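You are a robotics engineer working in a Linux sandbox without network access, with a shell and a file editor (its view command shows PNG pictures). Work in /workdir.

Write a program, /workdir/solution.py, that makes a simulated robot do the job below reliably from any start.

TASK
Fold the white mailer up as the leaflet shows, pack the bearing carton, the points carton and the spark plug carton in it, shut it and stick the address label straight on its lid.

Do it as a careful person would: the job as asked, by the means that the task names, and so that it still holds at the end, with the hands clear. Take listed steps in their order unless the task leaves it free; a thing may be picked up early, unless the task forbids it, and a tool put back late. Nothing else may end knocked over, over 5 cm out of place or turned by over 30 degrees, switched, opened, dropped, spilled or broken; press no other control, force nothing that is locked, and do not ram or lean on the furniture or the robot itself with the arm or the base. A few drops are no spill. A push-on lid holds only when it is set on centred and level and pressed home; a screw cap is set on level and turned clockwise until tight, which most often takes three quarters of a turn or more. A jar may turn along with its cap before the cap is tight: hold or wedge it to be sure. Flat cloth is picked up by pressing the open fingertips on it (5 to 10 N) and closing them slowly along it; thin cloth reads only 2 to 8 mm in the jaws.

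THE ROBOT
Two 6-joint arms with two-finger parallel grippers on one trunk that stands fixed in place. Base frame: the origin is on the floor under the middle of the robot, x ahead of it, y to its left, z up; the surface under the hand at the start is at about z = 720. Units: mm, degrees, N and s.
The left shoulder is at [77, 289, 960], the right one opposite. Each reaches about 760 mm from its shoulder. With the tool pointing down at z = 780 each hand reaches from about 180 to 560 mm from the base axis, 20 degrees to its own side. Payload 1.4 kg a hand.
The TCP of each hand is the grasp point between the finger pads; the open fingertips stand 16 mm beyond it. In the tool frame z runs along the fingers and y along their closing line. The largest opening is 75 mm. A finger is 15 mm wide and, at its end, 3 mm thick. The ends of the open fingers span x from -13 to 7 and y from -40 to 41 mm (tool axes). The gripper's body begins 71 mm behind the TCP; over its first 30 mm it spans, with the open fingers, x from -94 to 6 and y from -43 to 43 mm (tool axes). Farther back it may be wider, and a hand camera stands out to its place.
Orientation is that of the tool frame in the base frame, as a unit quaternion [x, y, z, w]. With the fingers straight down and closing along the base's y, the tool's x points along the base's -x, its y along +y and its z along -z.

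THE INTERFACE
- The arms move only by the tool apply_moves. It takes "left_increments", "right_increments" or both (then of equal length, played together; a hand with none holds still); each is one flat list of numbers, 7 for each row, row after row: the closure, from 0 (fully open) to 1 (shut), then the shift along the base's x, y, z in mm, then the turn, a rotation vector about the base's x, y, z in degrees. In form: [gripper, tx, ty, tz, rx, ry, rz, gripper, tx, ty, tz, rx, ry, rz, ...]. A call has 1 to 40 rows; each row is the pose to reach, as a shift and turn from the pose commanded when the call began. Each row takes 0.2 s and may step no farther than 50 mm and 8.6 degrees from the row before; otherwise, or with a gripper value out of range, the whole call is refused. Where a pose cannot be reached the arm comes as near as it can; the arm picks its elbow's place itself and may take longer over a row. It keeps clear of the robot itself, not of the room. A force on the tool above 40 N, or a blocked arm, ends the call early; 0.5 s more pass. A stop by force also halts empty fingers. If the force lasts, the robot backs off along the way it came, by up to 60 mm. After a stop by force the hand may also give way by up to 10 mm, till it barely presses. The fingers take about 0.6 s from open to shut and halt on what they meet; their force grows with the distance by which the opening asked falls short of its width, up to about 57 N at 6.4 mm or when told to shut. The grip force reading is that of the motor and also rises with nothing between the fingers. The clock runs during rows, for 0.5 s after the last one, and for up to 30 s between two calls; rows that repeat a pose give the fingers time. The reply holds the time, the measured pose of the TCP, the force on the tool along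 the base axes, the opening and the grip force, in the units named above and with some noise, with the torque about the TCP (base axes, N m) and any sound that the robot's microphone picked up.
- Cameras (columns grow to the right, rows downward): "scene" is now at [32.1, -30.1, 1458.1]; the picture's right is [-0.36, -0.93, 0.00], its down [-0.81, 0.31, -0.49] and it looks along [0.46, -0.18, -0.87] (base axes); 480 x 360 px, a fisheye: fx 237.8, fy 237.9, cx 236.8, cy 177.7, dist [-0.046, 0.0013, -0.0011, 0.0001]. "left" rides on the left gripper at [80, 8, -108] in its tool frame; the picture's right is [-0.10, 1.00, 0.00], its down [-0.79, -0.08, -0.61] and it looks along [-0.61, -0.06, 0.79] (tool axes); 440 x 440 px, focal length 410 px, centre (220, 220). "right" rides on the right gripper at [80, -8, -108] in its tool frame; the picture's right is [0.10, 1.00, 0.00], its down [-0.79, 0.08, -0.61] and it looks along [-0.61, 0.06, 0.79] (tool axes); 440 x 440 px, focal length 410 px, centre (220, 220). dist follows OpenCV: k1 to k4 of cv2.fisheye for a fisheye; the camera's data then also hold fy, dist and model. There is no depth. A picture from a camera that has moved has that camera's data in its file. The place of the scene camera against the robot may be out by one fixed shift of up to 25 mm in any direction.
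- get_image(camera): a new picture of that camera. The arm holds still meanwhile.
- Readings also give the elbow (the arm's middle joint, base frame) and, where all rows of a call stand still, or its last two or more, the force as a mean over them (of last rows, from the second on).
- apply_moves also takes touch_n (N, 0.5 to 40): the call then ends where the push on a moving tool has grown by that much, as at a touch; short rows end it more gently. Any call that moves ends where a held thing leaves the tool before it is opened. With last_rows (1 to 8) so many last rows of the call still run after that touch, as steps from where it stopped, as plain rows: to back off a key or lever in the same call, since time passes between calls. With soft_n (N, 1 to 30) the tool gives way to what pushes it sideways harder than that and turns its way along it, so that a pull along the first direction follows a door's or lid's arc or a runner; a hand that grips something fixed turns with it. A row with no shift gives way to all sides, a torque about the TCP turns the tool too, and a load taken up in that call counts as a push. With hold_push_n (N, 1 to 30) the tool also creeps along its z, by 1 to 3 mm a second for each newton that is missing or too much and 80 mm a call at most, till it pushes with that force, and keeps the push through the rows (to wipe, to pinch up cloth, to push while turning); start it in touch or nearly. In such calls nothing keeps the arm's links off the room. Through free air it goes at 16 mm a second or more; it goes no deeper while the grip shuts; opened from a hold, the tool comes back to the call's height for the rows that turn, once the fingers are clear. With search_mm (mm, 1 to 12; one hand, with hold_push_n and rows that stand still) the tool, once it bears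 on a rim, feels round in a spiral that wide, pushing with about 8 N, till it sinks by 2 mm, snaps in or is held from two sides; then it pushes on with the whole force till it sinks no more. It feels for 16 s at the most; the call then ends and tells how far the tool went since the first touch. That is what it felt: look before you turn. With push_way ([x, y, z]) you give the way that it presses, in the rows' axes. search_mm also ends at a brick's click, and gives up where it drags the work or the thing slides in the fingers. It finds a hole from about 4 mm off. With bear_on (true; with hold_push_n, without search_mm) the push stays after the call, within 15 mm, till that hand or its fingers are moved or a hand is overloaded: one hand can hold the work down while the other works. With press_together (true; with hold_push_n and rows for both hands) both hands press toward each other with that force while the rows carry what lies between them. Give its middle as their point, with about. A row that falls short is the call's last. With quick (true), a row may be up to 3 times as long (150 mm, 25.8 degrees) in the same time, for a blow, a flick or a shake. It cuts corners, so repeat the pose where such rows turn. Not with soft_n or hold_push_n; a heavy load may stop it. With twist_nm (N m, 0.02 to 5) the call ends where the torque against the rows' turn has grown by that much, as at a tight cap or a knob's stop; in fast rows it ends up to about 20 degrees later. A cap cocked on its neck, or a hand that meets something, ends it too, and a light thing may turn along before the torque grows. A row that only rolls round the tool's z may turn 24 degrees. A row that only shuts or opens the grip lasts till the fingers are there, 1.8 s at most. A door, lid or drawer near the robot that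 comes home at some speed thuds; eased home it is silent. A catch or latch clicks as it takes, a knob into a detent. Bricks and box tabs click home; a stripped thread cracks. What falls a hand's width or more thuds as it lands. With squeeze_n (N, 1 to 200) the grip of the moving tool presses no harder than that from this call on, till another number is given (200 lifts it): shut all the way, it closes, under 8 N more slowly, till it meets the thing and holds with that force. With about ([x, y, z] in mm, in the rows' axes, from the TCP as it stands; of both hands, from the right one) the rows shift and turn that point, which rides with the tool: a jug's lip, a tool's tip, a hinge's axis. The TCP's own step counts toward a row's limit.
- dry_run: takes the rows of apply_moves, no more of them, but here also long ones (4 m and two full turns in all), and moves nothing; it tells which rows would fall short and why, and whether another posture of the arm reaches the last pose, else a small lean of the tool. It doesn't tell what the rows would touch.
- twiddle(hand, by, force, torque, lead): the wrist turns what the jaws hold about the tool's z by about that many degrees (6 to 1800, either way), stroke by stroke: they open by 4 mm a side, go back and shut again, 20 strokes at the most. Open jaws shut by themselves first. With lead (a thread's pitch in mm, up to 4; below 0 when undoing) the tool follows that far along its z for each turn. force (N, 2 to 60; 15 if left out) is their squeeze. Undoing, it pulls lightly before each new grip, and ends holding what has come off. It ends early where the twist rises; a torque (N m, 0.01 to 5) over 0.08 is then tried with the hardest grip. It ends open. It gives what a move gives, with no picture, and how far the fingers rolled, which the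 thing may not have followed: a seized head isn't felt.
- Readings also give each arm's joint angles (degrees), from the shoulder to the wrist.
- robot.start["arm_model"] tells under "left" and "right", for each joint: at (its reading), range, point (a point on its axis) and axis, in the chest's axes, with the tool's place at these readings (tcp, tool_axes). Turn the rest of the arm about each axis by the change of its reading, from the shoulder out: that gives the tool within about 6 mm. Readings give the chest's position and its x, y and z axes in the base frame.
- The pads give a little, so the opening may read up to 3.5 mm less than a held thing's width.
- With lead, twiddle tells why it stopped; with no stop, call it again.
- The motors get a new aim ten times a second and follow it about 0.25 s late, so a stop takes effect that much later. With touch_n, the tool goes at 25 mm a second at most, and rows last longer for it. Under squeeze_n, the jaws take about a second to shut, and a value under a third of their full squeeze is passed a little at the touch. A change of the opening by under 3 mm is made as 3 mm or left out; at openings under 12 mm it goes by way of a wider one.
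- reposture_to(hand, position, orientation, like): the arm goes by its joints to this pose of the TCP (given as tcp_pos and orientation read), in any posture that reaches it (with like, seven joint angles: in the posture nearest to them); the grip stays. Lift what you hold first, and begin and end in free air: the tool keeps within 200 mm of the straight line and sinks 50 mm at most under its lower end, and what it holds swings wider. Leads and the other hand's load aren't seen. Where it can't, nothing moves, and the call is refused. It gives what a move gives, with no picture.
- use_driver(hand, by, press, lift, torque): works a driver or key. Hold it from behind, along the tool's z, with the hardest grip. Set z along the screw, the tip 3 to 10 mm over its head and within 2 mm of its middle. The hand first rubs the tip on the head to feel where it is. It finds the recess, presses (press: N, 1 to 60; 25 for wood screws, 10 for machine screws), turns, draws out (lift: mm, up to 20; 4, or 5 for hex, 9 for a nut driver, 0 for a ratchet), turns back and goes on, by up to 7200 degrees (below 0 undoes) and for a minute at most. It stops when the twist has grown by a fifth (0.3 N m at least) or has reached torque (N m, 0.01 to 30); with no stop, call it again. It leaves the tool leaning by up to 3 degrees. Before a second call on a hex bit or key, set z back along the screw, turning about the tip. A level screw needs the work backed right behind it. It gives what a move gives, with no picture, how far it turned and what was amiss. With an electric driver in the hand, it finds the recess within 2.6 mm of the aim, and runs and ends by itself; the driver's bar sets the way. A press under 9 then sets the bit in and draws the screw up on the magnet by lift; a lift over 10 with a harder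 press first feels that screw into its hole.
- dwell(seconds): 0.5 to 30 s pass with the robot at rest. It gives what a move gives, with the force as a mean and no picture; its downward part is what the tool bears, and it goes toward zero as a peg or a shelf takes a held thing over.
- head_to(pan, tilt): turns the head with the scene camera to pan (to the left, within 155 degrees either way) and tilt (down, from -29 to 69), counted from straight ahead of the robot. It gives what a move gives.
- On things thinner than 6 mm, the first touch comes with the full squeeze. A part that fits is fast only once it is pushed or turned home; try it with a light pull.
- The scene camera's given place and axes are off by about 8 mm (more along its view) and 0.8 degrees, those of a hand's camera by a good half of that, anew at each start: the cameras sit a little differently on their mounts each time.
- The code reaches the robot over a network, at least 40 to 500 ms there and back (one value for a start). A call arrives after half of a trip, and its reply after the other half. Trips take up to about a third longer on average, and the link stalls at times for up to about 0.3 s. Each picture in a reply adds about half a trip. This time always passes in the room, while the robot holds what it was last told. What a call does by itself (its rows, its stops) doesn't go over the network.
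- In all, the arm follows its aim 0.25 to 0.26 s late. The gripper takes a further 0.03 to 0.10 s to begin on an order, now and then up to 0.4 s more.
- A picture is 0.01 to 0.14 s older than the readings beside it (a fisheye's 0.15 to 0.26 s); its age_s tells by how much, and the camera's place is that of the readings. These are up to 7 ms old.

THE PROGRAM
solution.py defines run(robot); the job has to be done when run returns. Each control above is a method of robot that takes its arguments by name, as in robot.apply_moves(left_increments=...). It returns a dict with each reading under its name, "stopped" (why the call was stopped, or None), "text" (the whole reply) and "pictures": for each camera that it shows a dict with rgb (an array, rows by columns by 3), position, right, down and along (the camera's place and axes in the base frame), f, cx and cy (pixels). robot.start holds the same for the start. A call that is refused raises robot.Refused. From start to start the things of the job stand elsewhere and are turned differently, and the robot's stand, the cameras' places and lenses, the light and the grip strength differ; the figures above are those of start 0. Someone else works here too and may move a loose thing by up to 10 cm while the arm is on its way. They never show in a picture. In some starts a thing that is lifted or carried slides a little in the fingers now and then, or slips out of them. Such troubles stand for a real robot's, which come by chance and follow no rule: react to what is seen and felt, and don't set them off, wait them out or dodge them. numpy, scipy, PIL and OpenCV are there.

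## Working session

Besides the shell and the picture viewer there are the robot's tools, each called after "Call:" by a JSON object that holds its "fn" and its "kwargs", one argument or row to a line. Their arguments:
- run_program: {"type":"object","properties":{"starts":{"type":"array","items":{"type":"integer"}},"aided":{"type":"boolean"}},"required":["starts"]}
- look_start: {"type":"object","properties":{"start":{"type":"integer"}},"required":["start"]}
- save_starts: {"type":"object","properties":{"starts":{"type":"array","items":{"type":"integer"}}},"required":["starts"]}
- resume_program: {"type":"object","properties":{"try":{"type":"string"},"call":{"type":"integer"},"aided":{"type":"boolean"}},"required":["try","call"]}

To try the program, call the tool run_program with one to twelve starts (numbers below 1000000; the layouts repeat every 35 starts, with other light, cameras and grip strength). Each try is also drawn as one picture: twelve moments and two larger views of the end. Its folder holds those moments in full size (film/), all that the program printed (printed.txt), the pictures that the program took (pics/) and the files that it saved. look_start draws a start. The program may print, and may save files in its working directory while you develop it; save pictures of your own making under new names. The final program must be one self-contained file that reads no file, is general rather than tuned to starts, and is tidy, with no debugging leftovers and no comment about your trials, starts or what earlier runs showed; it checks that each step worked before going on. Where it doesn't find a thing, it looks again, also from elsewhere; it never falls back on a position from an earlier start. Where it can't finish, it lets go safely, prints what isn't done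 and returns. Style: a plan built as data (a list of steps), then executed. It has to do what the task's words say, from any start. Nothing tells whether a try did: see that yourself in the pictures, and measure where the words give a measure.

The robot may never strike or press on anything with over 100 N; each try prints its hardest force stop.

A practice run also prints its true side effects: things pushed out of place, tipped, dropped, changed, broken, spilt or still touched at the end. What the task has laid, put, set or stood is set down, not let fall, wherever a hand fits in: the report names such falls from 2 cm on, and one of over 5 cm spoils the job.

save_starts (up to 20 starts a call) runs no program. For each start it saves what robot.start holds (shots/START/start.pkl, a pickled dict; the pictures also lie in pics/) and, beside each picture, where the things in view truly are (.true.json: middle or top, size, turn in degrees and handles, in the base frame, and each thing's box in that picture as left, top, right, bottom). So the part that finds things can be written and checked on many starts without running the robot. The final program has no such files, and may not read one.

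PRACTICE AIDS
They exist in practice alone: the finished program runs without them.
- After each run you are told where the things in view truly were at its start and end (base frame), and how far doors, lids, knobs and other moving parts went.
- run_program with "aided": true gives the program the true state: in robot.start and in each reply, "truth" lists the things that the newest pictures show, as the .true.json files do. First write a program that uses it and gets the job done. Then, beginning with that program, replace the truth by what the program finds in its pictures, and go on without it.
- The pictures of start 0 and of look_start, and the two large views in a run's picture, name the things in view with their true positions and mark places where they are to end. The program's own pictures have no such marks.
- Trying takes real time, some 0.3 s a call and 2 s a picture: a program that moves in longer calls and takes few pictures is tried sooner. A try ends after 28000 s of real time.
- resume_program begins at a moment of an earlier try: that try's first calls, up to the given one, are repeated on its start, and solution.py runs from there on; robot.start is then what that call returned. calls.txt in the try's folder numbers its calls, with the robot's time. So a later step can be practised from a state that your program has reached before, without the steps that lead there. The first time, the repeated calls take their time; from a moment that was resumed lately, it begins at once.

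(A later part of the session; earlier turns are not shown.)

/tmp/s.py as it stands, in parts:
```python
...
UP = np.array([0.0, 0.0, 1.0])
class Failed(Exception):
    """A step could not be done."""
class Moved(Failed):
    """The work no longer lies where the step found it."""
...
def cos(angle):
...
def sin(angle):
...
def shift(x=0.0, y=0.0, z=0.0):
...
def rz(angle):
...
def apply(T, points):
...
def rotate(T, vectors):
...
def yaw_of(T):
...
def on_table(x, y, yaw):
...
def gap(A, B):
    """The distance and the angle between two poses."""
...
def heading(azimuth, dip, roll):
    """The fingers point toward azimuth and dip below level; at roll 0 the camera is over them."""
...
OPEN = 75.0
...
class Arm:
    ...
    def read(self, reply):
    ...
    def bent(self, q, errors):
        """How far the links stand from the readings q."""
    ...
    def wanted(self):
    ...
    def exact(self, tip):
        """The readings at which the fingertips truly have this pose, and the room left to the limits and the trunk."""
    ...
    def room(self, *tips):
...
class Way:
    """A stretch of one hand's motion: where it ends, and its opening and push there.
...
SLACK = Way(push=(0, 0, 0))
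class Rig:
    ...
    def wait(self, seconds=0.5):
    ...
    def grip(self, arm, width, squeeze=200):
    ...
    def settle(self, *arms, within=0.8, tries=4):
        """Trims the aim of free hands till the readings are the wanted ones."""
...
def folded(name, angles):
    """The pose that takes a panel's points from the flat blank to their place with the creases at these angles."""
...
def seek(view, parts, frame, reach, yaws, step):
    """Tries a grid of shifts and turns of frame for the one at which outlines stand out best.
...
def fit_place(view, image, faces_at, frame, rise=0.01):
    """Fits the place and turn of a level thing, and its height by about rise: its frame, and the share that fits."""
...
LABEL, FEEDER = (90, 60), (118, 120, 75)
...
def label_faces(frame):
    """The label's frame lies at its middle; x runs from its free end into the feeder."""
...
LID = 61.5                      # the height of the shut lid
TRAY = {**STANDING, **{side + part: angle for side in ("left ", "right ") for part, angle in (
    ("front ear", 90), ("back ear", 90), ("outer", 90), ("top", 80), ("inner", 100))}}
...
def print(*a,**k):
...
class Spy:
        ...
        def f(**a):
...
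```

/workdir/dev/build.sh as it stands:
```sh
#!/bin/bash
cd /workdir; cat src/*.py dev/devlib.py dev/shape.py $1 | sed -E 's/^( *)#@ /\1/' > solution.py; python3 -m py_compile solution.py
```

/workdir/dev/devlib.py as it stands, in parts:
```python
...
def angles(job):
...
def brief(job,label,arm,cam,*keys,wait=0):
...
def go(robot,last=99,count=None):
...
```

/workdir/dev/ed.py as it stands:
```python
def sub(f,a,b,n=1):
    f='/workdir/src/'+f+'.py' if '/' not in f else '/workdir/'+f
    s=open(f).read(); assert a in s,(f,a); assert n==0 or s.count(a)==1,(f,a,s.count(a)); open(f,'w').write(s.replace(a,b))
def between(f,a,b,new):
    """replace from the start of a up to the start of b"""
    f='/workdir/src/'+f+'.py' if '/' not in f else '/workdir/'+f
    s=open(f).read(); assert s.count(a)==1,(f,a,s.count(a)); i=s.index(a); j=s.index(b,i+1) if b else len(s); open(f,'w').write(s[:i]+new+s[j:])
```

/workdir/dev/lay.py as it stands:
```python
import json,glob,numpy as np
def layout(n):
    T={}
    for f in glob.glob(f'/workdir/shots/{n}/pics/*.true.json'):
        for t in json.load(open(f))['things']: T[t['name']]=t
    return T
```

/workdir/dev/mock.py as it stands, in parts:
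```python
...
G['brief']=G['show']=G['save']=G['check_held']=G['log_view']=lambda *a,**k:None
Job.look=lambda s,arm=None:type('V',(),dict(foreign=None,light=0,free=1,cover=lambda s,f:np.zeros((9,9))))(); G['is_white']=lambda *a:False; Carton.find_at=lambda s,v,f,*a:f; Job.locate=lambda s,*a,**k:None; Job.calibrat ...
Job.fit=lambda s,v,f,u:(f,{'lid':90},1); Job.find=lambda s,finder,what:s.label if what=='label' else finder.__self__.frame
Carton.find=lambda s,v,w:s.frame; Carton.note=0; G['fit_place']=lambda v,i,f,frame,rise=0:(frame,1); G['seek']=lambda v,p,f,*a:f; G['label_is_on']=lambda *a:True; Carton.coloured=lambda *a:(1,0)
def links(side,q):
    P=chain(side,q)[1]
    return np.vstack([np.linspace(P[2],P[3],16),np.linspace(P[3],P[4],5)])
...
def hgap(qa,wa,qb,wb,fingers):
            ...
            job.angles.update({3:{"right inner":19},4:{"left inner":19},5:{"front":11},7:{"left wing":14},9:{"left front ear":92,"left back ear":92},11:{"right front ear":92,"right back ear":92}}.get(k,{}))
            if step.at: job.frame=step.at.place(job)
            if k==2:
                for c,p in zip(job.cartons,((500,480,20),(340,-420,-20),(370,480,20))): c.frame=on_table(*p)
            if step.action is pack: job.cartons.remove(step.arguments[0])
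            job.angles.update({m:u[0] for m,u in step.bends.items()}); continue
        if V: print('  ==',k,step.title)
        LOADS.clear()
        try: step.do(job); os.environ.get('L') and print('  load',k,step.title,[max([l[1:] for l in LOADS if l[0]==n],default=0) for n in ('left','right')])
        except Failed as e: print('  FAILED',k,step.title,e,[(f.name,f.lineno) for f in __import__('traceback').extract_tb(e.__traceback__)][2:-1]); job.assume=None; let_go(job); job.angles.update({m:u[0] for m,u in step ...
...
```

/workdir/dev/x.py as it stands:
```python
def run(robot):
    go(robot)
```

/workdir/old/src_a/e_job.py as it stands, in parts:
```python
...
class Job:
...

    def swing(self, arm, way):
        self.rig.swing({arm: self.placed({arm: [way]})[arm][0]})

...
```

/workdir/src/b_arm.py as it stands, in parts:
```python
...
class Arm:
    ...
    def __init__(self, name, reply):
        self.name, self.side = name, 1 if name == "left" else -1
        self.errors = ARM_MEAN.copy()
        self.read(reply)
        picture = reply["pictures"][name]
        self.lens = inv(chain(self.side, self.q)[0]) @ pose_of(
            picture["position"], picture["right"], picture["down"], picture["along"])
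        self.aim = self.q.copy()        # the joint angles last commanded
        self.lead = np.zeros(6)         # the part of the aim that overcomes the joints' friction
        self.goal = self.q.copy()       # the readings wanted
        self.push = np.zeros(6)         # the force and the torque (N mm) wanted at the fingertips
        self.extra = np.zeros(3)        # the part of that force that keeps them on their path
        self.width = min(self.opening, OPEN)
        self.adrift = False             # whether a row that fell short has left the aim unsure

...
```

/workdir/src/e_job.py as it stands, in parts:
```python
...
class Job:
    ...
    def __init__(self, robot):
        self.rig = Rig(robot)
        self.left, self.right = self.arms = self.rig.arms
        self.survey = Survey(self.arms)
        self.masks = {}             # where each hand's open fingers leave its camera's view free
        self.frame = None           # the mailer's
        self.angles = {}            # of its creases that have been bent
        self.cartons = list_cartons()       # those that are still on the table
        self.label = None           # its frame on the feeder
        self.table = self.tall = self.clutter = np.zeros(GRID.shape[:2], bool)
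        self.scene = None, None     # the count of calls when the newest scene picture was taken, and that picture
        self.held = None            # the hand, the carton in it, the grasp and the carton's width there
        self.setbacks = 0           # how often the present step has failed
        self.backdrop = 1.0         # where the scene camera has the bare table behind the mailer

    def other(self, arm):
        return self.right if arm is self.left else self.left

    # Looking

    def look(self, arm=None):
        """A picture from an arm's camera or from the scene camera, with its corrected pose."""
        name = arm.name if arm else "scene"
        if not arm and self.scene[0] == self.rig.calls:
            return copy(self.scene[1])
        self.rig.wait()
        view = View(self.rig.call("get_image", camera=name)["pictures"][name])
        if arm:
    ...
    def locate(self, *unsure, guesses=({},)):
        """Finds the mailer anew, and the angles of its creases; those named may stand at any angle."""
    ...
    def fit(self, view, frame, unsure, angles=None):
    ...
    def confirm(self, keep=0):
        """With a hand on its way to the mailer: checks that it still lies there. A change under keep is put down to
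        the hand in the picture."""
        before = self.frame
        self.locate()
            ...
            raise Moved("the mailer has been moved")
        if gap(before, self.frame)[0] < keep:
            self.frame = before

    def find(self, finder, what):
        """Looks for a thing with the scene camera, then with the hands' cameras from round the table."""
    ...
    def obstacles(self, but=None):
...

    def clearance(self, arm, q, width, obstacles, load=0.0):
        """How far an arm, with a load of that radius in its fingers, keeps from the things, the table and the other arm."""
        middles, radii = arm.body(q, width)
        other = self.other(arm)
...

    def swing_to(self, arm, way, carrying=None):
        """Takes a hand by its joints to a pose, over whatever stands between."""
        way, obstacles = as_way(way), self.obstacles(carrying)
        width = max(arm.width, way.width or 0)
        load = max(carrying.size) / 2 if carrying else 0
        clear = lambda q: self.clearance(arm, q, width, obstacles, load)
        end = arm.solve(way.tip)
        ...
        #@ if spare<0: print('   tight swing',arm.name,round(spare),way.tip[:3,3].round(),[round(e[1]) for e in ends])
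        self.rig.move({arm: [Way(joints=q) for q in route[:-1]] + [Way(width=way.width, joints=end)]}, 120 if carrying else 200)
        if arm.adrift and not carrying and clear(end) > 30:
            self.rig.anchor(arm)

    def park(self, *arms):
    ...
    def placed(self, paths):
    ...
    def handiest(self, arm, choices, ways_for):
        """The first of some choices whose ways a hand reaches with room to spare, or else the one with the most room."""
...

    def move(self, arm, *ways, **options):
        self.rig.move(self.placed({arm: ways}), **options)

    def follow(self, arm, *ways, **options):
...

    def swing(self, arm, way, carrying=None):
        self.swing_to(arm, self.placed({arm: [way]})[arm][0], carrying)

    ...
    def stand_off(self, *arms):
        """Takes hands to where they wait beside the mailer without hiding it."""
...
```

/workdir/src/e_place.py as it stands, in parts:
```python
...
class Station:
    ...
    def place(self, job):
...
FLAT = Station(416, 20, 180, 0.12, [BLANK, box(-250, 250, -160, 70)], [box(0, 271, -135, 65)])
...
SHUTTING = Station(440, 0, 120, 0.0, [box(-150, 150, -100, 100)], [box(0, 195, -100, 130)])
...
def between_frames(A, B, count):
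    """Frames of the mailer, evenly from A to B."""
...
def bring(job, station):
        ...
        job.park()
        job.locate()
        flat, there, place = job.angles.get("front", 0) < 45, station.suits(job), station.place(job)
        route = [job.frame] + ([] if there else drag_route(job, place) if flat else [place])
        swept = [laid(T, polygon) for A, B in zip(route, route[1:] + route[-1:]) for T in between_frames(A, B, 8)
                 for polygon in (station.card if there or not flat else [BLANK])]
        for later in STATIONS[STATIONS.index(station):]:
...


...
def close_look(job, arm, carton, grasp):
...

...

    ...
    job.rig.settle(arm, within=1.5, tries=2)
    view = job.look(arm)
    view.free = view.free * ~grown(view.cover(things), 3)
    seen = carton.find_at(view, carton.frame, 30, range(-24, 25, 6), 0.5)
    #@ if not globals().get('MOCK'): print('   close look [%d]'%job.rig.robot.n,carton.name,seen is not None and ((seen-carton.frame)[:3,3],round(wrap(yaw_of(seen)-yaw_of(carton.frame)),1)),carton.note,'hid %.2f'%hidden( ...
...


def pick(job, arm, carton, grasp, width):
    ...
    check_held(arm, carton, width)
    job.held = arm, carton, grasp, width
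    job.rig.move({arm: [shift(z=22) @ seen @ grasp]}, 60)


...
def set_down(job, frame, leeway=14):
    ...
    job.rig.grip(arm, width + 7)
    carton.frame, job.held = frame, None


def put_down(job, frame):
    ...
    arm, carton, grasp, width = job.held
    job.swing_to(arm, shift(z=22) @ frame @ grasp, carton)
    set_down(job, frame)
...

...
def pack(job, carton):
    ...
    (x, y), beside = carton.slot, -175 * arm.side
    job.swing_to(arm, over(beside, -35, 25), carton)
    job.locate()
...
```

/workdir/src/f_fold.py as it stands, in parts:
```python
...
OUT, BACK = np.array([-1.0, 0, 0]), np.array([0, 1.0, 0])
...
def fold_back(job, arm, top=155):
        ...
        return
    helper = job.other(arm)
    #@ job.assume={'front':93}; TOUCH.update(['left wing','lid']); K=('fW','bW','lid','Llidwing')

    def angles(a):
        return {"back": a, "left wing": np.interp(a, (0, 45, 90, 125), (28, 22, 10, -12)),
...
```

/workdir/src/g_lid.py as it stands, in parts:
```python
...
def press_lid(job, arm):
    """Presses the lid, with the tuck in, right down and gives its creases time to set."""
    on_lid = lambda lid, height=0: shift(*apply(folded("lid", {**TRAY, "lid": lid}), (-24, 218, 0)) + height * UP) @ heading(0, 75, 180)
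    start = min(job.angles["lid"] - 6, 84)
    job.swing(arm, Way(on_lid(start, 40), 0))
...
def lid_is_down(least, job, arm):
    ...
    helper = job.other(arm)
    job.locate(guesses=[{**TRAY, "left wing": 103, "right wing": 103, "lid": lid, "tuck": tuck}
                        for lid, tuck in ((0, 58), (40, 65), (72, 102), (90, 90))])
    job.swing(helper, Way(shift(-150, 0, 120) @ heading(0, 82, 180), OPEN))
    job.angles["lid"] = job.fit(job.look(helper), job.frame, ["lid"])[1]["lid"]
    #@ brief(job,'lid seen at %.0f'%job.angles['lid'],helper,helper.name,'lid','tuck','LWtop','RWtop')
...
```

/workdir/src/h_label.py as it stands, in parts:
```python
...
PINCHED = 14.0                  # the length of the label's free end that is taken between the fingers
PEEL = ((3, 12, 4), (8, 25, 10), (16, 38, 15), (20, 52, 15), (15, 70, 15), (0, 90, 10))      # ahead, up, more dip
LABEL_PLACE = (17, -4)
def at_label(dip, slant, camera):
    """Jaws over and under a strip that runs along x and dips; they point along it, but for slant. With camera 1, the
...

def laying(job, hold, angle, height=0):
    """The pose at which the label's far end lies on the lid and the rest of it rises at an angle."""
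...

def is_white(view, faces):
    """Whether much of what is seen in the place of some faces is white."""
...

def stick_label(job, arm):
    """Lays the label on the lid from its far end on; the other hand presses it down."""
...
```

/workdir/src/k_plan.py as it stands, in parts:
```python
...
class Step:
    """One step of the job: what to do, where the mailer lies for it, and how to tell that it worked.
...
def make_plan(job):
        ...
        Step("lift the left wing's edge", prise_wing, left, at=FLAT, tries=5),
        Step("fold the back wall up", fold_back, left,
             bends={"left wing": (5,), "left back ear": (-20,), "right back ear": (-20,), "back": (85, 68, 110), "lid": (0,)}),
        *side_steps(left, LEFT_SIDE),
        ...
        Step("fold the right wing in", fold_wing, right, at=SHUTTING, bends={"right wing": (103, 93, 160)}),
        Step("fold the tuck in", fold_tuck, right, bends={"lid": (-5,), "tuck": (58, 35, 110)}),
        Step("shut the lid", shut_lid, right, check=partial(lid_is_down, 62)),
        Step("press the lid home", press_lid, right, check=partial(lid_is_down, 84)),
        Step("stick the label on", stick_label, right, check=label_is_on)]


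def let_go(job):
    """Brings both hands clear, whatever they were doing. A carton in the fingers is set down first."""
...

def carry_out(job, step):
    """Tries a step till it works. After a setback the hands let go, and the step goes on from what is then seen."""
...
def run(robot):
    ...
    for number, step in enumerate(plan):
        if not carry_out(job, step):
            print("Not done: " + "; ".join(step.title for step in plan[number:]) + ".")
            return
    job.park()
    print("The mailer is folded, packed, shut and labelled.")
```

```bash
cd /workdir; cat > /tmp/lab.py <<'E'
import sys; sys.argv=['x','24']
src=open('/workdir/dev/mock.py').read(); head,main=src.split('#MAIN'); exec(head)
setup=main.split("for n in eval('['+sys.argv[1]+']'):\n")[1].split("    job.park()")[0]
import textwrap,collections
n=24; exec(textwrap.dedent(setup)); arm=job.right; L=job.left
dab = lambda az,dip,roll=180,y=24, height=0: shift(LABEL_PLACE[0], LABEL_PLACE[1] + y, LID + height) @ heading(az, dip, roll)
def table(title,f,w=4):
    print(title)
    for x in (340,380,410,440,480,540):
        out=[]
        for yaw in (-110,-90,-70):
            for y in (-100,-50,0,100):
                job.frame=on_table(x,y,yaw); r=f(); out.append('%4.0f'%min(r,30) if w==4 else r.rjust(w))
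            out.append(' |')
        print(x,*out)
P=lambda arm,*T:[w.tip for w in job.placed({arm:T})[arm]]
far=cKDTree([UP])
job.frame=on_table(440,0,-90)
for hold in [(5,1),(-20,1),(15,-1),(35,-1),(60,-1)]:
    arm.goal=arm.exact(laying(job,hold,5))[0]; arm.width=6
    print(hold)
    for roll in (180,90,270):
      for dip in (49,62,35):
        out=[]
        for az in range(-40,61,10):
            q=L.exact(job.frame@dab(az,dip,roll))[0]
            out.append('%3.0f/%3.0f'%(job.clearance(L,q,0,far),hgap(q+L.bent(q,L.errors),0,arm.goal+arm.bent(arm.goal,arm.errors),6,True)[0]))
        if roll==180 or dip==49: print('  ',roll,dip,*out)
def best():
    r,az=max((min(6,L.room(*P(L,dab(az,49)))),-az) for az in range(-20,61,10)); return '%d:%.0f'%(-az,r)
table('dab az',best,7)
table('push front',lambda:max(job.left.room(*P(job.left,shift(0, -80, 25) @ heading(90, d, r),shift(0, -80, 85) @ heading(90, d, r))) for r in (0,180) for d in (60,75,90,100)))
table('push front 0 90',lambda:max(job.left.room(*P(job.left,shift(0, -80, 25) @ heading(90, d, r),shift(0, -80, 85) @ heading(90, d, r))) for r in (0,) for d in (90,)))
table('push front 180 90',lambda:max(job.left.room(*P(job.left,shift(0, -80, 25) @ heading(90, d, r),shift(0, -80, 85) @ heading(90, d, r))) for r in (180,) for d in (90,)))
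E
python3 /tmp/lab.py
```

```text
(5, 1)
   180 49  39/ 44  37/ 44  34/ 44  32/ 43  29/ 34  22/ 23  14/ 16   8/ 11   3/  9 -12/  1 -30/  0
   180 62  33/ 32  33/ 34  31/ 37  30/ 39  28/ 34  23/ 28  20/ 24  17/ 22  -6/ 12 -30/  1 -40/  0
   180 35  28/ 29  41/ 45  37/ 45  34/ 44  30/ 34  18/ 23   8/ 11   0/  1  -9/  1 -16/  1 -27/  0
   90 49  15/ 17  25/ 27  35/ 35  16/ 15  -1/  2 -19/  1 -24/  0 -25/  0 -20/  1 -18/  1  -5/  1
   270 49  32/ 30  19/ 18   8/  9  -3/  2 -11/  0 -22/  0 -40/  0 -32/  0 -31/  0 -42/  0 -38/  0
(-20, 1)
   180 49  38/ 43  36/ 43  32/ 37  25/ 27  18/ 19  11/ 14   2/ 10 -17/  1 -25/  0 -35/  0 -42/  1
   180 62  34/ 37  32/ 39  31/ 38  26/ 32  22/ 27  19/ 23  -2/ 10 -20/  0 -26/  1 -23/  1 -22/  1
   180 35  27/ 27  40/ 44  31/ 37  20/ 25  10/ 13   1/  3  -4/  1 -13/  1 -34/  1 -39/ -3 -28/-15
   90 49  10/ 14  14/ 17   8/  9  -5/  1  -9/  1 -13/  1 -14/  1 -14/  0  -5/  1 -16/  1 -21/  1
   270 49   9/ 12  -1/  3 -11/  0 -24/  0 -33/  0 -35/  0 -33/  0 -33/  0 -42/ -6 -32/-14 -36/-17
(15, -1)
   180 49  39/ 44  37/ 44  34/ 44  32/ 43  30/ 40  27/ 36  25/ 32  23/ 26  18/ 16  11/  8   5/  8
   180 62  34/ 33  33/ 33  32/ 35  30/ 37  29/ 40  28/ 37  27/ 33  26/ 26  22/ 21  19/ 21  16/ 20
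   180 35  28/ 29  41/ 45  38/ 45  34/ 44  31/ 41  27/ 36  24/ 30  19/ 24  14/ 16   7/  5  -4/  1
   90 49  16/ 18  25/ 28  42/ 43  42/ 43  40/ 43  39/ 42  27/ 40  19/ 32  11/ 16  -3/  2 -15/  1
   270 49  39/ 43  36/ 39  33/ 35  30/ 29  23/ 23  13/  9  -1/  1 -12/  1 -19/  0 -20/  0 -30/  0
(35, -1)
   180 49  38/ 42  36/ 42  34/ 42  31/ 42  29/ 41  27/ 37  24/ 32  22/ 27  19/ 24  17/ 15  10/  5
   180 62  34/ 38  32/ 33  31/ 30  29/ 29  28/ 30  27/ 32  26/ 33  24/ 31  23/ 24  20/ 17  17/ 16
   180 35  28/ 27  40/ 43  37/ 43  34/ 43  30/ 42  27/ 37  23/ 31  20/ 25  15/ 18  10/ 13   6/  6
   90 49  17/ 20  24/ 27  41/ 41  40/ 41  39/ 41  38/ 40  36/ 39  29/ 36  14/ 29   9/ 16   9/ 17
   270 49  38/ 42  35/ 40  33/ 35  30/ 29  27/ 23  21/ 18  12/ 13   5/  7  -8/  1 -19/  0 -24/  0
(60, -1)
   180 49  38/ 41  36/ 41  33/ 41  31/ 41  29/ 39  26/ 37  24/ 33  22/ 29  20/ 24  18/ 22  15/ 20
   180 62  33/ 40  32/ 39  30/ 39  29/ 40  27/ 39  26/ 37  25/ 34  24/ 31  23/ 29  21/ 27  20/ 24
   180 35  27/ 26  39/ 42  37/ 42  34/ 41  30/ 40  27/ 37  23/ 33  20/ 26  16/ 19  12/ 13   8/ 10
   90 49  18/ 21  24/ 25  39/ 40  39/ 40  39/ 40  37/ 39  35/ 37  33/ 35  29/ 31  24/ 26  17/ 20
   270 49  38/ 40  35/ 39  32/ 36  29/ 31  26/ 25  23/ 19  20/ 13  14/  9   8/  4   2/  1  -7/  0
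dab az
340   -20:6   -20:6   -20:6   -20:6  |   -20:6   -20:6   -20:6   -20:6  |   -20:6   -20:6   -20:6   -20:6  |
380   -10:6   -20:6   -20:6   -10:6  |   -20:6   -20:6   -20:6   -20:6  |   -20:6   -20:6   -20:6   -20:6  |
410   -10:6   -20:6   -20:6   -10:6  |   -20:6   -20:6   -20:6   -20:6  |   -20:6   -20:6   -20:6   -20:6  |
440     0:6   -10:6   -10:6   -10:6  |   -10:6   -20:6   -20:6   -20:6  |   -20:6   -20:6   -20:6   -20:6  |
480    20:6    10:6     0:6   -10:6  |     0:6   -10:6   -20:6   -20:6  |   -20:6   -20:6   -20:6   -20:6  |
540    50:6    30:6    20:6    10:6  |    30:6    20:6    10:6     0:6  |    10:6     0:6   -10:6   -20:6  |
push front
340   12   12   12   12  |    7    8    8    8  |   12   12   12   12  |
380   20   21   24   30  |   15   19   26   28  |   18   23   29   30  |
410   21   28   30   30  |   15   26   30   30  |   22   24   30   30  |
440   30   30   30   30  |   29   30   30   30  |   19   29   30   30  |
480   30   30   30   30  |   30   30   30   30  |   13   30   30   30  |
540   30   30   30   30  |   19   30   30   30  |  -15   12   30   30  |
push front 0 90
340  -17  -20  -24  -38  |   -2   -2   -2  -10  |   -7   -7   -7   -6  |
380  -22  -25  -30  -44  |    2   -1   -5  -16  |   13   14   14    8  |
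410  -25  -29  -34  -48  |   -1   -5   -9  -20  |   18   17   14    4  |
440  -28  -33  -38  -51  |   -5   -8  -12  -24  |    9   14   10    1  |
480  -32  -37  -42  -55  |   -8  -12  -17  -28  |  -15   10    7   -3  |
540  -37  -42  -47  -59  |  -15  -17  -22  -33  |  -45  -15    1   -8  |
push front 180 90
340    0    0    1    1  |   -5   -5   -5   -5  |    0    0    1    1  |
380   20   21   21   21  |   15   15   15   16  |   18   21   21   21  |
410   18   28   30   30  |   14   26   30   30  |    3   24   30   30  |
440    2   23   30   30  |  -15   21   29   30  |  -15   18   27   30  |
480  -21   10   23   30  |  -28    2   22   30  |  -38  -15   19   30  |
540  -65  -34  -15   23  |  -71  -39  -15   22  |  -80  -48  -19   20  |
```

```bash
cd /workdir/dev; grep -n "carrying\|, carton)$" ../src/*.py | grep -v "^../src/e_job" ; python3 - <<'E'
from ed import *
sub('b_arm','''        self.adrift = False             #''','''        self.load = 0.0                 # how far what it holds stands out from the fingertips
        self.adrift = False             #''')
sub('e_job','''    def clearance(self, arm, q, width, obstacles, load=0.0):
        """How far an arm, with a load of that radius in its fingers, keeps from the things, the table and the other arm."""''','''    def clearance(self, arm, q, width, obstacles, load=0.0):
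        """How far an arm, with a load of some radius in its fingers, keeps from the things, the table and the other arm."""''')
sub('e_job','''    def swing_to(self, arm, way, carrying=None):''','''    def swing_to(self, arm, way):''')
sub('e_job','''self.obstacles(carrying)''','''self.obstacles(self.held and self.held[1])''')
sub('e_job','''        load = max(carrying.size) / 2 if carrying else 0
        clear = lambda q: self.clearance(arm, q, width, obstacles, load)''','''        clear = lambda q: self.clearance(arm, q, width, obstacles, arm.load)''')
sub('e_job','''120 if carrying else 200)
        if arm.adrift and not carrying and''','''120 if arm.load else 200)
        if arm.adrift and not arm.load and''')
sub('e_job','''    def swing(self, arm, way, carrying=None):
        self.swing_to(arm, self.placed({arm: [way]})[arm][0], carrying)''','''    def swing(self, arm, way):
        self.swing_to(arm, self.placed({arm: [way]})[arm][0])''')
sub('e_job','''    # Looking
''','''    def nearer(self, arm):
        """This arm or, if the mailer lies well over on the other one's side, that one."""
        return arm if self.frame[1, 3] * arm.side > -25 else self.other(arm)

    # Looking
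''')
sub('e_job','''        self.setbacks = 0 ''','''        self.pinch = None           # while the label is in the fingers: their slant and the camera's side
        self.setbacks = 0 ''')
sub('e_job','''    def move(self, arm, *ways, **options):''','''    def downward(self, arm, point, azimuth):
        """A steep heading, toward azimuth if it can be, with which a hand reaches a point of the mailer."""
        headings = [heading(a, dip, 180) for dip in (78, 64, 50) for a in (azimuth, 40)]
        return self.handiest(arm, headings, lambda T: [Way(shift(*point) @ shift(z=z) @ T) for z in (0, 40)])

    def move(self, arm, *ways, **options):''')
sub('e_place','''    job.held = arm, carton, grasp, width
''','''    job.held, arm.load = (arm, carton, grasp, width), max(carton.size) / 2
''')
sub('e_place','''    carton.frame, job.held = frame, None''','''    carton.frame, job.held, arm.load = frame, None, 0''')
sub('e_place','''@ frame @ grasp, carton)''','''@ frame @ grasp)''')
sub('e_place','''over(beside, -35, 25), carton)''','''over(beside, -35, 25))''')
sub('e_place','''        job.locate()
        flat, there''','''        job.locate()
        if job.angles.get("lid", 0) > 25:
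            return
        flat, there''')
between('g_lid','''    on_lid = lambda lid, height=0: shift(*apply(folded''','''    start = min(job.angles["lid"] - 6, 84)''','''    job.locate()
    arm, spot = job.nearer(arm), lambda lid: apply(folded("lid", {**TRAY, "lid": lid}), (-24, 218, 0))
    steep = job.downward(arm, spot(80), 0)
    on_lid = lambda lid, height=0: shift(*spot(lid) + height * UP) @ steep
''')
sub('g_lid','''    helper = job.other(arm)
    job.locate(guesses=[{**TRAY, "left wing": 103, "right wing": 103, "lid": lid, "tuck": tuck}
                        for lid, tuck in ((0, 58), (40, 65), (72, 102), (90, 90))])
''','''    job.locate(guesses=[{**TRAY, "left wing": 103, "right wing": 103, "lid": lid, "tuck": tuck}
                        for lid, tuck in ((0, 58), (40, 65), (72, 102), (90, 90))])
    helper = job.nearer(job.other(arm))
''')
between('h_label','''def laying(job, hold, angle, height=0):''','''def is_white(view, faces):''','''def laying(frame, pinch, angle, height=0):
    """The pose at which the label's far end lies on the lid of a mailer at frame, and the rest of it rises at an angle."""
    free, dip = LABEL[0] - PINCHED - 4, np.interp(pinch[0], (15, 30), (28, 34))
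    far_end = frame @ shift(LABEL_PLACE[0], LABEL_PLACE[1] + LABEL[0] / 2, LID) @ rz(90)
    return far_end @ shift(-free * cos(angle), 0, free * sin(angle) + height) @ at_label(dip, *pinch)


def room_to_lay(arm, frame, pinch):
    return arm.room(laying(frame, pinch, 5), laying(frame, pinch, 38, 30))


def peeling(label, dip, slant, camera):
    """The poses on the way to the label's free end, at it, and up from there."""
    pose = lambda x, y, z, more=0: label @ shift(PINCHED - LABEL[0] / 2 + x, y, z) @ at_label(dip + more, slant, camera)
    return ([pose(-back * cos(slant), -back * sin(slant), up) for back, up in ((42, 28), (22, 5), (0, 0))]
            + [pose(ahead, 0, up, more) for ahead, up, more in PEEL])


def peel_label(job, arm):
    """Takes the label by its free end and peels it off the feeder."""
    def merit(dip, slant, camera):
        room = min(arm.room(*peeling(job.label, dip, slant, camera)), room_to_lay(arm, place, (slant, camera)))
        return min(room, 6) - abs(dip - 30) / 4 - abs(slant - 5) / 20 + camera

    job.label, place = job.find(find_label, "label"), SHUTTING.place(job)
    dip, *pinch = max(product((25, 30, 35), range(-20, 61, 5), (1, -1)), key=lambda choice: merit(*choice))
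    job.swing_to(arm, Way(peeling(job.label, dip, *pinch)[0], OPEN))
    job.rig.settle(arm)
    view = job.look(arm)
    light = np.minimum(view.light / 2.2, 1)
    seen, share = max((fit_place(view, light, label_faces, seek(
        view, [(light, label_faces)], shift(z=z) @ job.label, 14, (-4, 0, 4), 2.0), 6.0) for z in (-6, 0, 6)), key=lambda fit: fit[1])
    #@ print('   label',dip,pinch,round(merit(dip,*pinch),1),(seen-job.label)[:3,3],round(yaw_of(seen)-yaw_of(job.label),1),round(share,2))
    if share < 0.6:
        raise Moved("the label isn't where it was")
    _, before, grasp, *peel = peeling(seen, dip, *pinch)
    job.rig.move({arm: [Way(before, 30)]}, 60)
    job.rig.settle(arm)
    job.rig.move({arm: [grasp]}, 30)
    job.rig.settle(arm)
    #@ brief(job,'at label',arm,arm.name)
    job.rig.grip(arm, 0)
    job.rig.move({arm: peel}, 30)
    if is_white(job.look(arm), label_faces(seen)):
        raise Failed("the label is still on the feeder")
    job.pinch, arm.load = pinch, LABEL[0] - PINCHED


def leave_label(job, arm):
    """Lays a label that can't be used back on the feeder."""
    _, before, grasp, *peel = peeling(shift(z=3) @ job.label, 30, *job.pinch)
    job.swing_to(arm, peel[-1])
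    job.rig.move({arm: [*peel[::-1], grasp, Way(width=30), before]}, 30)


''')
between('h_label','''def stick_label(job, arm):''','''    view = job.look(arm)
    job.stand_off(arm)
    x, y =''','''def push_ahead(job, arm, target):
    """Pushes the shut mailer to target, with open fingertips on its front."""
    tips = lambda off, height=0: shift(0, -76 - off, 42 + height) @ heading(90, 85, 180)
    job.swing(arm, Way(tips(16, 50), OPEN))
    job.confirm()
    job.move(arm, tips(16, 50), tips(16))
    job.rig.settle(arm, within=1.5, tries=2)
    for job.frame in between_frames(job.frame, target, 6):
        job.follow(arm, Way(tips(0), push=2 * BACK), most=3, speed=50)
    job.move(arm, SLACK, tips(20), tips(20, 50))
    job.stand_off(arm)


def stick_label(job, arm):
    """Lays the label on the lid from its far end on; the other hand presses it down before the first lets go."""
    if job.pinch is None:
        return
    helper, pinch = job.other(arm), job.pinch
    job.locate()
    for _ in range(2):
        if room_to_lay(arm, job.frame, pinch) < 3 and job.frame[0, 3] < 500:
            places = [shift(ahead) @ job.frame @ rz(turn) for ahead in range(30, 121, 15) for turn in sorted(range(-15, 16, 5), key=abs)]
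            push_ahead(job, helper, max(places, key=lambda T: min(room_to_lay(arm, T, pinch), 12)))
            job.locate()
    job.swing_to(arm, laying(job.frame, pinch, 38, 55))
    job.confirm()
    lay = partial(laying, job.frame, pinch)
    job.rig.move({arm: [lay(38, 55), lay(38, 12)]})
    job.rig.settle(arm, within=0.5)
    #@ brief(job,'above',arm,arm.name)
    for angle in (38, 30, 20, 10, 5):
        job.rig.move({arm: [lay(angle)]}, 30)
        job.rig.settle(arm, tries=2)
    job.pinch, arm.load = None, 0
    spot = shift(LABEL_PLACE[0], LABEL_PLACE[1] + 24, LID)
    azimuth = job.handiest(helper, range(-20, 31, 10), lambda azimuth: [Way(spot @ heading(azimuth, 49, 180))])
    dab = lambda height=0, back=0: spot @ rz(azimuth) @ shift(-back, 0, height) @ heading(0, 49, 180)
    job.swing(helper, Way(dab(25, 135), 0))
    job.move(helper, dab(20), dab(6))
    job.rig.settle(helper)
    job.move(helper, dab(), Way(push=(0, 0, -7)), speed=30)
    job.rig.wait(1)
    #@ brief(job,'pressed',helper,helper.name)
    job.rig.grip(arm, 6)
    away = [shift(*rotate(job.frame, way)) @ lay(5) for way in ((0, -15, 5), (0, -35, 15), (110, -45, 60))]
    job.rig.move({arm: away[:2]}, 20)
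    job.rig.move({arm: away[2:]})
    job.stand_off(arm)
    job.move(helper, SLACK, dab(25))
    job.stand_off(helper)


def rub_label(job, arm):
    """Presses the label down all over."""
    job.locate()
    arm = job.nearer(job.other(arm))
    spot = lambda y, height=0: (LABEL_PLACE[0] * arm.side, LABEL_PLACE[1] + y, LID + height)
    steep = job.downward(arm, spot(36), 60)
    job.swing(arm, Way(shift(*spot(36, 50)) @ steep, 0))
    job.confirm()
    for y, width in product((36, 18, 0, -18, -36), (0, 40)):
        pose = lambda height: shift(*spot(y, height)) @ steep
        job.move(arm, Way(pose(14), width), pose(2), Way(push=-7 * UP), SLACK, pose(14), speed=60)
    job.move(arm, pose(60))
    job.stand_off(arm)


def label_is_on(job, arm):
    """Whether the label's print is seen on the lid, and lies straight."""
    job.locate()
    arm = job.nearer(arm)
    over = lambda dip: Way(shift(-20, -10 + 2 * (dip - 105), LID + 80) @ heading(90, dip, 180), OPEN)
    job.swing(arm, over(job.handiest(arm, (105, 95, 85, 75, 65), lambda dip: [over(dip)])))
''')
sub('k_plan','''        Step("fold the back wall up", fold_back, left,
''','''        Step("fold the back wall up", fold_back, left, at=FLAT,
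''')
sub('k_plan','''fold_tuck, right, bends''','''fold_tuck, right, at=SHUTTING, bends''')
sub('k_plan','''shut_lid, right, check''','''shut_lid, right, at=SHUTTING, check''')
sub('k_plan','''        Step("stick the label on", stick_label, right, check=label_is_on)]''','''        Step("take the label", peel_label, right),
        Step("lay the label on the lid", stick_label, right, tries=5),
        Step("press the label down", rub_label, right, check=label_is_on)]''')
between('k_plan','''def let_go(job):''','''def carry_out(job, step):''','''def let_go(job, for_good=False):
    """Brings both hands clear, whatever they were doing. A carton in the fingers is set down first; the label is
    kept unless it is for good."""
    keeper = job.right if job.pinch and not for_good else None
    acts = [job.relax] + [partial(put_back, job)] * bool(job.held) + [partial(leave_label, job, job.right)] * bool(job.pinch and for_good)
    for arm in sorted(job.arms, key=lambda arm: -arm.wanted[2, 3]):
        if arm is not keeper:
            acts += [partial(release, job, arm), partial(job.draw_back, arm, 70, speed=50)]
        acts += [partial(job.park, arm)]
    for act in acts:
        try:
            act()
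        except (Failed, job.rig.robot.Refused):
            for arm in job.arms:
                arm.goal = arm.q.copy()
    job.held = None


def release(job, arm):
    arm.load = 0
    job.rig.grip(arm, min(arm.opening + 16, OPEN))


''')
sub('k_plan','''        if not carry_out(job, step):
''','''        if not carry_out(job, step):
            if job.pinch:
                let_go(job, for_good=True)
''')
E
sed -i 's/def release(job, arm):/def open_up(job, arm):/; s/partial(release, job, arm)/partial(open_up, job, arm)/' ../src/k_plan.py
grep -n "def restore" -A28 devlib.py; grep -n "^def go" -A32 devlib.py
```

```text
../src/e_place.py:224:    job.swing_to(arm, shift(z=22) @ frame @ grasp, carton)
../src/e_place.py:342:    job.swing_to(arm, over(beside, -35, 25), carton)
36:def restore(robot,run,name):
37-    spy=Spy(robot)
38-    class U(pickle.Unpickler):
39-        def persistent_load(s,pid): return spy if pid=='spy' else globals()[pid[4:]]
40-    job,spy.n=U(open(f'/workdir/runs/{run}/ck_{name}.pkl','rb')).load()
41-    for a in job.arms: a.push=np.r_[a.push,np.zeros(6-len(a.push))]; a.extra=getattr(a,'extra',np.zeros(3)); a.adrift=getattr(a,'adrift',False)
42-    JOBS[:]=[job]; job.rig.jolts=[]; job.held=None
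43-    return job
44-JOBS=[]
45-AB={'left':'L','right':'R','front':'f','back':'b','outer':'out','inner':'in','wall':'W','ear':'E','lid':'lid','wing':'wing','top':'top','tuck':'tuck','flap':''}
46-def angles(job):
47-    T=job.rig.robot.truth; s=' '.join(''.join(AB[w] for w in n.split()[2:])+'=%d'%round(t['now']) for n,t in sorted(T.items()) if 'now' in t)
48-    m=T.get('white mailer')
49-    return s+(' | %s yaw %.0f tilt %s'%([int(v) for v in m['centre']],m['yaw'],m['tilt']) if m else '')
50-def where(job,arm):
51-    B=np.eye(4) if job.frame is None else job.frame
52-    return "%s %s F%s w%.0f"%(arm.name[0],apply(inv(B),arm.tip[:3,3]),rotate(inv(B),arm.force),arm.opening)
53-def show(job,label,*cams):
54-    job.rig.wait()
55-    for c in cams:
56-        r=job.rig.call('get_image',camera=c); cv2.imwrite('s_%03d_%s_%s.png'%(job.rig.robot.n,label.replace(' ','_'),c),r['pictures'][c]['rgb'][...,::-1])
57-    print(f'[{job.rig.robot.n}]',label,*[where(job,a) for a in job.arms if a.tip[2,3]<915 or abs(a.tip[1,3])<400],'|',angles(job))
58-def brief(job,label,arm,cam,*keys,wait=0):
59-    if wait: job.rig.wait()
60-    for c in cam.split():
61-        r=job.rig.call('get_image',camera=c); cv2.imwrite('s_%03d_%s_%s.png'%(job.rig.robot.n,label.replace(' ','_'),c),r['pictures'][c]['rgb'][...,::-1])
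62-    print(f'[{job.rig.robot.n}]',label,where(job,arm),'g%.0f'%arm.grip_force,*[w for w in angles(job).split() if w.split('=')[0] in keys],angles(job).partition('|')[2].replace(', ',',').replace('yaw ','').replace(' tilt 0','') if keys else '')
63-_wait=Rig.wait
64-def _logged(s,seconds=0.5):
158:def go(robot,last=99,count=None):
159-    source,first=auto(robot)
160-    return play(robot,first,last if count is None else first+count-1,source)
```

```bash
cd /workdir/dev; python3 - <<'E'
from ed import *
sub('e_job','''        if gap(before, self.frame)[0] < keep:''','''        if (np.multiply(gap(before, self.frame), (1, 2)) < keep).all():''')
sub('h_label','''    job.confirm()
    lay = partial''','''    job.confirm(keep=5)
    lay = partial''')
sub('h_label','''    #@ brief(job,'above',arm,arm.name)
''','''    job.confirm(keep=np.inf)
    #@ brief(job,'above',arm,arm.name)
''')
s=open('devlib.py').read()
s=s.replace("job.held=None\n    return job","job.held=None; job.pinch=getattr(job,'pinch',None)\n    for a in job.arms: a.load=getattr(a,'load',0)\n    return job")
open('devlib.py','w').write(s)
s=open('mock.py').read()
s=s.replace("        if V: print('  ==',k,step.title)\n","        if V: print('  ==',k,step.title)\n        if os.environ.get('MOVE') and k==int(os.environ.get('AT',22)): job.frame=on_table(*eval(os.environ['MOVE']))\n")
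s=s.replace("G['label_is_on']=lambda *a:True; ","")
s=s.replace("def links(side,q):","G['sample']=(lambda f:lambda im,uv:f(im,uv) if np.ndim(im) else np.ones(uv.shape[:2],np.float32))(sample)\ndef links(side,q):")
s=s.replace("cover=lambda s,f:np.zeros((9,9))","project=lambda s,p:p,cover=lambda s,f:np.zeros((9,9))")
open('mock.py','w').write(s)
E
cd ..; dev/build.sh dev/x.py; for m in "" "345,0,-90" "380,-70,-108" "530,-60,-100" "520,90,-75"; do echo "MOVE $m"; MOVE=$m V=1 python3 -u dev/mock.py 24 21 23 2>&1 | grep -v "BLOCK [0-9]"; done; echo; MOVE=530,80,-100 AT=20 V=1 python3 -u dev/mock.py 24 20 20;  V=1 python3 -u dev/mock.py 10,23 21 22
```

```text
MOVE 
#### layout 24 [(416, 50, -86), (415, 30, -88), (395, 140, -86), (440, 0, -90)]
  == 21 take the label
   label 30 [5, 1] 7.0 [ 0.  0. -6.] 0.0 1
    do2464/peel_labe2336: [r feeder 8]
    do2464/peel_labe2340: [r feeder 7]
  == 22 lay the label on the lid
   tight swing right -42 [424. -17. 881.] [-6, -5]
    do2464/stick_lab2401: MIX 29 plate/plate 4/5
    do2464/stick_lab2407:  lean right 5
   tight swing left -3 [330. 370. 910.] [-30, 189]
  == 23 press the label down
   tight swing left 0 [472. -17. 832.] [189, -25]
  FAILED 23 press the label down it isn't seen to be done []
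   6 s
MOVE 345,0,-90
#### layout 24 [(416, 50, -86), (415, 30, -88), (395, 140, -86), (440, 0, -90)]
  == 21 take the label
   label 30 [5, 1] 7.0 [ 0.  0. -6.] 0.0 1
    do2464/peel_labe2336: [r feeder 8]
    do2464/peel_labe2340: [r feeder 7]
  == 22 lay the label on the lid
    stick_lab2382/push_ahea2365:  lean left 14
   tight swing right -41 [402. -14. 881.] [-6, -5]
    do2464/stick_lab2401: MIX 28 plate/plate 4/5
    do2464/stick_lab2406:  lean right 7
    do2464/stick_lab2407:  lean right 19
   tight swing left -2 [330. 370. 910.] [-30, 189]
  == 23 press the label down
  FAILED 23 press the label down it isn't seen to be done []
   7 s
MOVE 380,-70,-108
#### layout 24 [(416, 50, -86), (415, 30, -88), (395, 140, -86), (440, 0, -90)]
  == 21 take the label
   label 30 [5, 1] 7.0 [ 0.  0. -6.] 0.0 1
    do2464/peel_labe2336: [r feeder 8]
    do2464/peel_labe2340: [r feeder 7]
  == 22 lay the label on the lid
   tight swing right -40 [389. -79. 881.] [-6, -5]
    do2464/stick_lab2407:  lean right 22
   tight swing left -6 [330. 330. 910.] [-24, 189]
  == 23 press the label down
   tight swing right 0 [433. -98. 832.] [169, -24]
  FAILED 23 press the label down it isn't seen to be done []
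   7 s
MOVE 530,-60,-100
#### layout 24 [(416, 50, -86), (415, 30, -88), (395, 140, -86), (440, 0, -90)]
  == 21 take the label
   label 30 [5, 1] 7.0 [ 0.  0. -6.] 0.0 1
    do2464/peel_labe2336: [r feeder 8]
    do2464/peel_labe2340: [r feeder 7]
  == 22 lay the label on the lid
   tight swing right -43 [512. -74. 881.] [-6, -5]
    do2464/stick_lab2399: MIX 11 plate/plate 4/10 cmd 13 plate/plate true 12 plate/plate
    do2464/stick_lab2401: MIX 28 link/plate 4/5 BLOCK -7 l 7.0
    do2464/stick_lab2409:  BLOCK -1 l 5.2
   tight swing left -6 [330. 330. 910.] [-23, 189]
  == 23 press the label down
   tight swing right -10 [559. -82. 832.] [169, -15]
  FAILED 23 press the label down it isn't seen to be done []
   5 s
MOVE 520,90,-75
#### layout 24 [(416, 50, -86), (415, 30, -88), (395, 140, -86), (440, 0, -90)]
  == 21 take the label
   label 30 [5, 1] 7.0 [ 0.  0. -6.] 0.0 1
    do2464/peel_labe2336: [r feeder 8]
    do2464/peel_labe2340: [r feeder 7]
  == 22 lay the label on the lid
   tight swing right -40 [509.  70. 881.] [-6, -5]
    do2464/stick_lab2401: MIX 28 plate/plate 3/5
   tight swing left -2 [330. 460. 910.] [-30, 189]
  == 23 press the label down
   tight swing left -5 [555.  82. 832.] [189, -20]
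  FAILED 23 press the label down it isn't seen to be done []
   5 s

#### layout 24 [(416, 50, -86), (415, 30, -88), (395, 140, -86), (440, 0, -90)]
  == 20 press the lid home
   tight swing left -8 [614.  90. 916.] [198, -9]
    do2464/press_lid2262:  lean left 23
    press_lid2264:  lean left 18
   5 s
#### layout 10 [(416, 20, -90), (415, 10, -90), (395, 30, -89), (440, 0, -90)]
  == 21 take the label
   label 35 [60, -1] -4.5 [ 0.  0. -6.] 0.0 1
    do2464/peel_labe2334: [r feeder 5]
    do2464/peel_labe2336: [r feeder 1]
    do2464/peel_labe2340: [r feeder 1]
  == 22 lay the label on the lid
   tight swing right -47 [424. -17. 881.] [-6, -5]
   tight swing left -3 [330. 370. 910.] [-30, 189]
   4 s
#### layout 23 [(416, 50, -86), (415, 10, -90), (395, 130, -86), (440, 0, -90)]
  == 21 take the label
   label 30 [35, -1] 3.1 [ 0.  0. -6.] 0.0 1
    do2464/peel_labe2336: [r feeder 5]
    do2464/peel_labe2340: [r feeder 6]
  == 22 lay the label on the lid
   tight swing right -48 [424. -17. 881.] [-6, -5]
   tight swing left -3 [330. 370. 910.] [-30, 189]
   4 s
```

```bash
cd /workdir/dev; python3 - <<'E'
from ed import *
sub('h_label','pinch) < 3 and job.frame[0, 3] < 500','pinch) < 8 and job.frame[0, 3] < 480')
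sub('h_label','pinch), 12)))','pinch), 20)))')
sub('h_label','(110, -45, 60)','(110, -25, 70)')
s=open('mock.py').read()
s=s.replace("            if step.at: job.frame=step.at.place(job)\n","            if step.at: job.frame=step.at.place(job)\n            if k>=19: job.angles.update(lid=75 if k==19 else 90,tuck=95)\n")
open('mock.py','w').write(s)
E
cd ..; dev/build.sh dev/x.py; for m in "" "345,0,-90" "380,-70,-108" "350,90,-75" "530,-60,-100" "520,90,-75"; do echo "MOVE $m"; MOVE=$m V=1 python3 -u dev/mock.py 24 21 23 2>&1 | grep -v "BLOCK [0-9]\|peel\|==\|label\b\|####"; done; echo; for m in 530,80,-100 530,-80,-80 350,0,-90; do MOVE=$m AT=20 V=1 python3 -u dev/mock.py 24 20 20; done;  V=1 python3 -u dev/mock.py 10,23 21 22
```

```text
MOVE 
    do2464/stick_lab2401: MIX 29 plate/plate 4/5
   5 s
MOVE 345,0,-90
    stick_lab2382/push_ahea2365:  lean left 14
    do2464/stick_lab2401: MIX 29 plate/plate 4/5
   6 s
MOVE 380,-70,-108
    do2464/stick_lab2407:  lean right 13
    stick_lab2408/stand_off1236: MIX 10 plate/plate 6/23 true 14 plate/plate
   5 s
MOVE 350,90,-75
    stick_lab2382/push_ahea2365:  lean left 9
    do2464/stick_lab2401: MIX 27 plate/plate 4/5
   5 s
MOVE 530,-60,-100
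    do2464/stick_lab2399: MIX 11 plate/plate 4/10 cmd 13 plate/plate true 12 plate/plate
    do2464/stick_lab2401: MIX 28 link/plate 4/5 BLOCK -7 l 7.0
    do2464/stick_lab2409:  BLOCK -1 l 5.2
   4 s
MOVE 520,90,-75
    do2464/stick_lab2401: MIX 28 plate/plate 3/5
   4 s

#### layout 24 [(416, 50, -86), (415, 30, -88), (395, 140, -86), (440, 0, -90)]
  == 20 press the lid home
   1 s
#### layout 24 [(416, 50, -86), (415, 30, -88), (395, 140, -86), (440, 0, -90)]
  == 20 press the lid home
   1 s
#### layout 24 [(416, 50, -86), (415, 30, -88), (395, 140, -86), (440, 0, -90)]
  == 20 press the lid home
   1 s
#### layout 10 [(416, 20, -90), (415, 10, -90), (395, 30, -89), (440, 0, -90)]
  == 21 take the label
   label 35 [60, -1] -4.5 [ 0.  0. -6.] 0.0 1
    do2464/peel_labe2334: [r feeder 5]
    do2464/peel_labe2336: [r feeder 1]
    do2464/peel_labe2340: [r feeder 1]
  == 22 lay the label on the lid
   4 s
#### layout 23 [(416, 50, -86), (415, 10, -90), (395, 130, -86), (440, 0, -90)]
  == 21 take the label
   label 30 [35, -1] 3.1 [ 0.  0. -6.] 0.0 1
    do2464/peel_labe2336: [r feeder 5]
    do2464/peel_labe2340: [r feeder 6]
  == 22 lay the label on the lid
   3 s
```

```bash
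cd /workdir; cat dev/x.py; cat dev/queue.txt | head; grep -n "STRICT" dev/devlib.py
```

```text
def run(robot):
    go(robot)
125:STRICT=False
```

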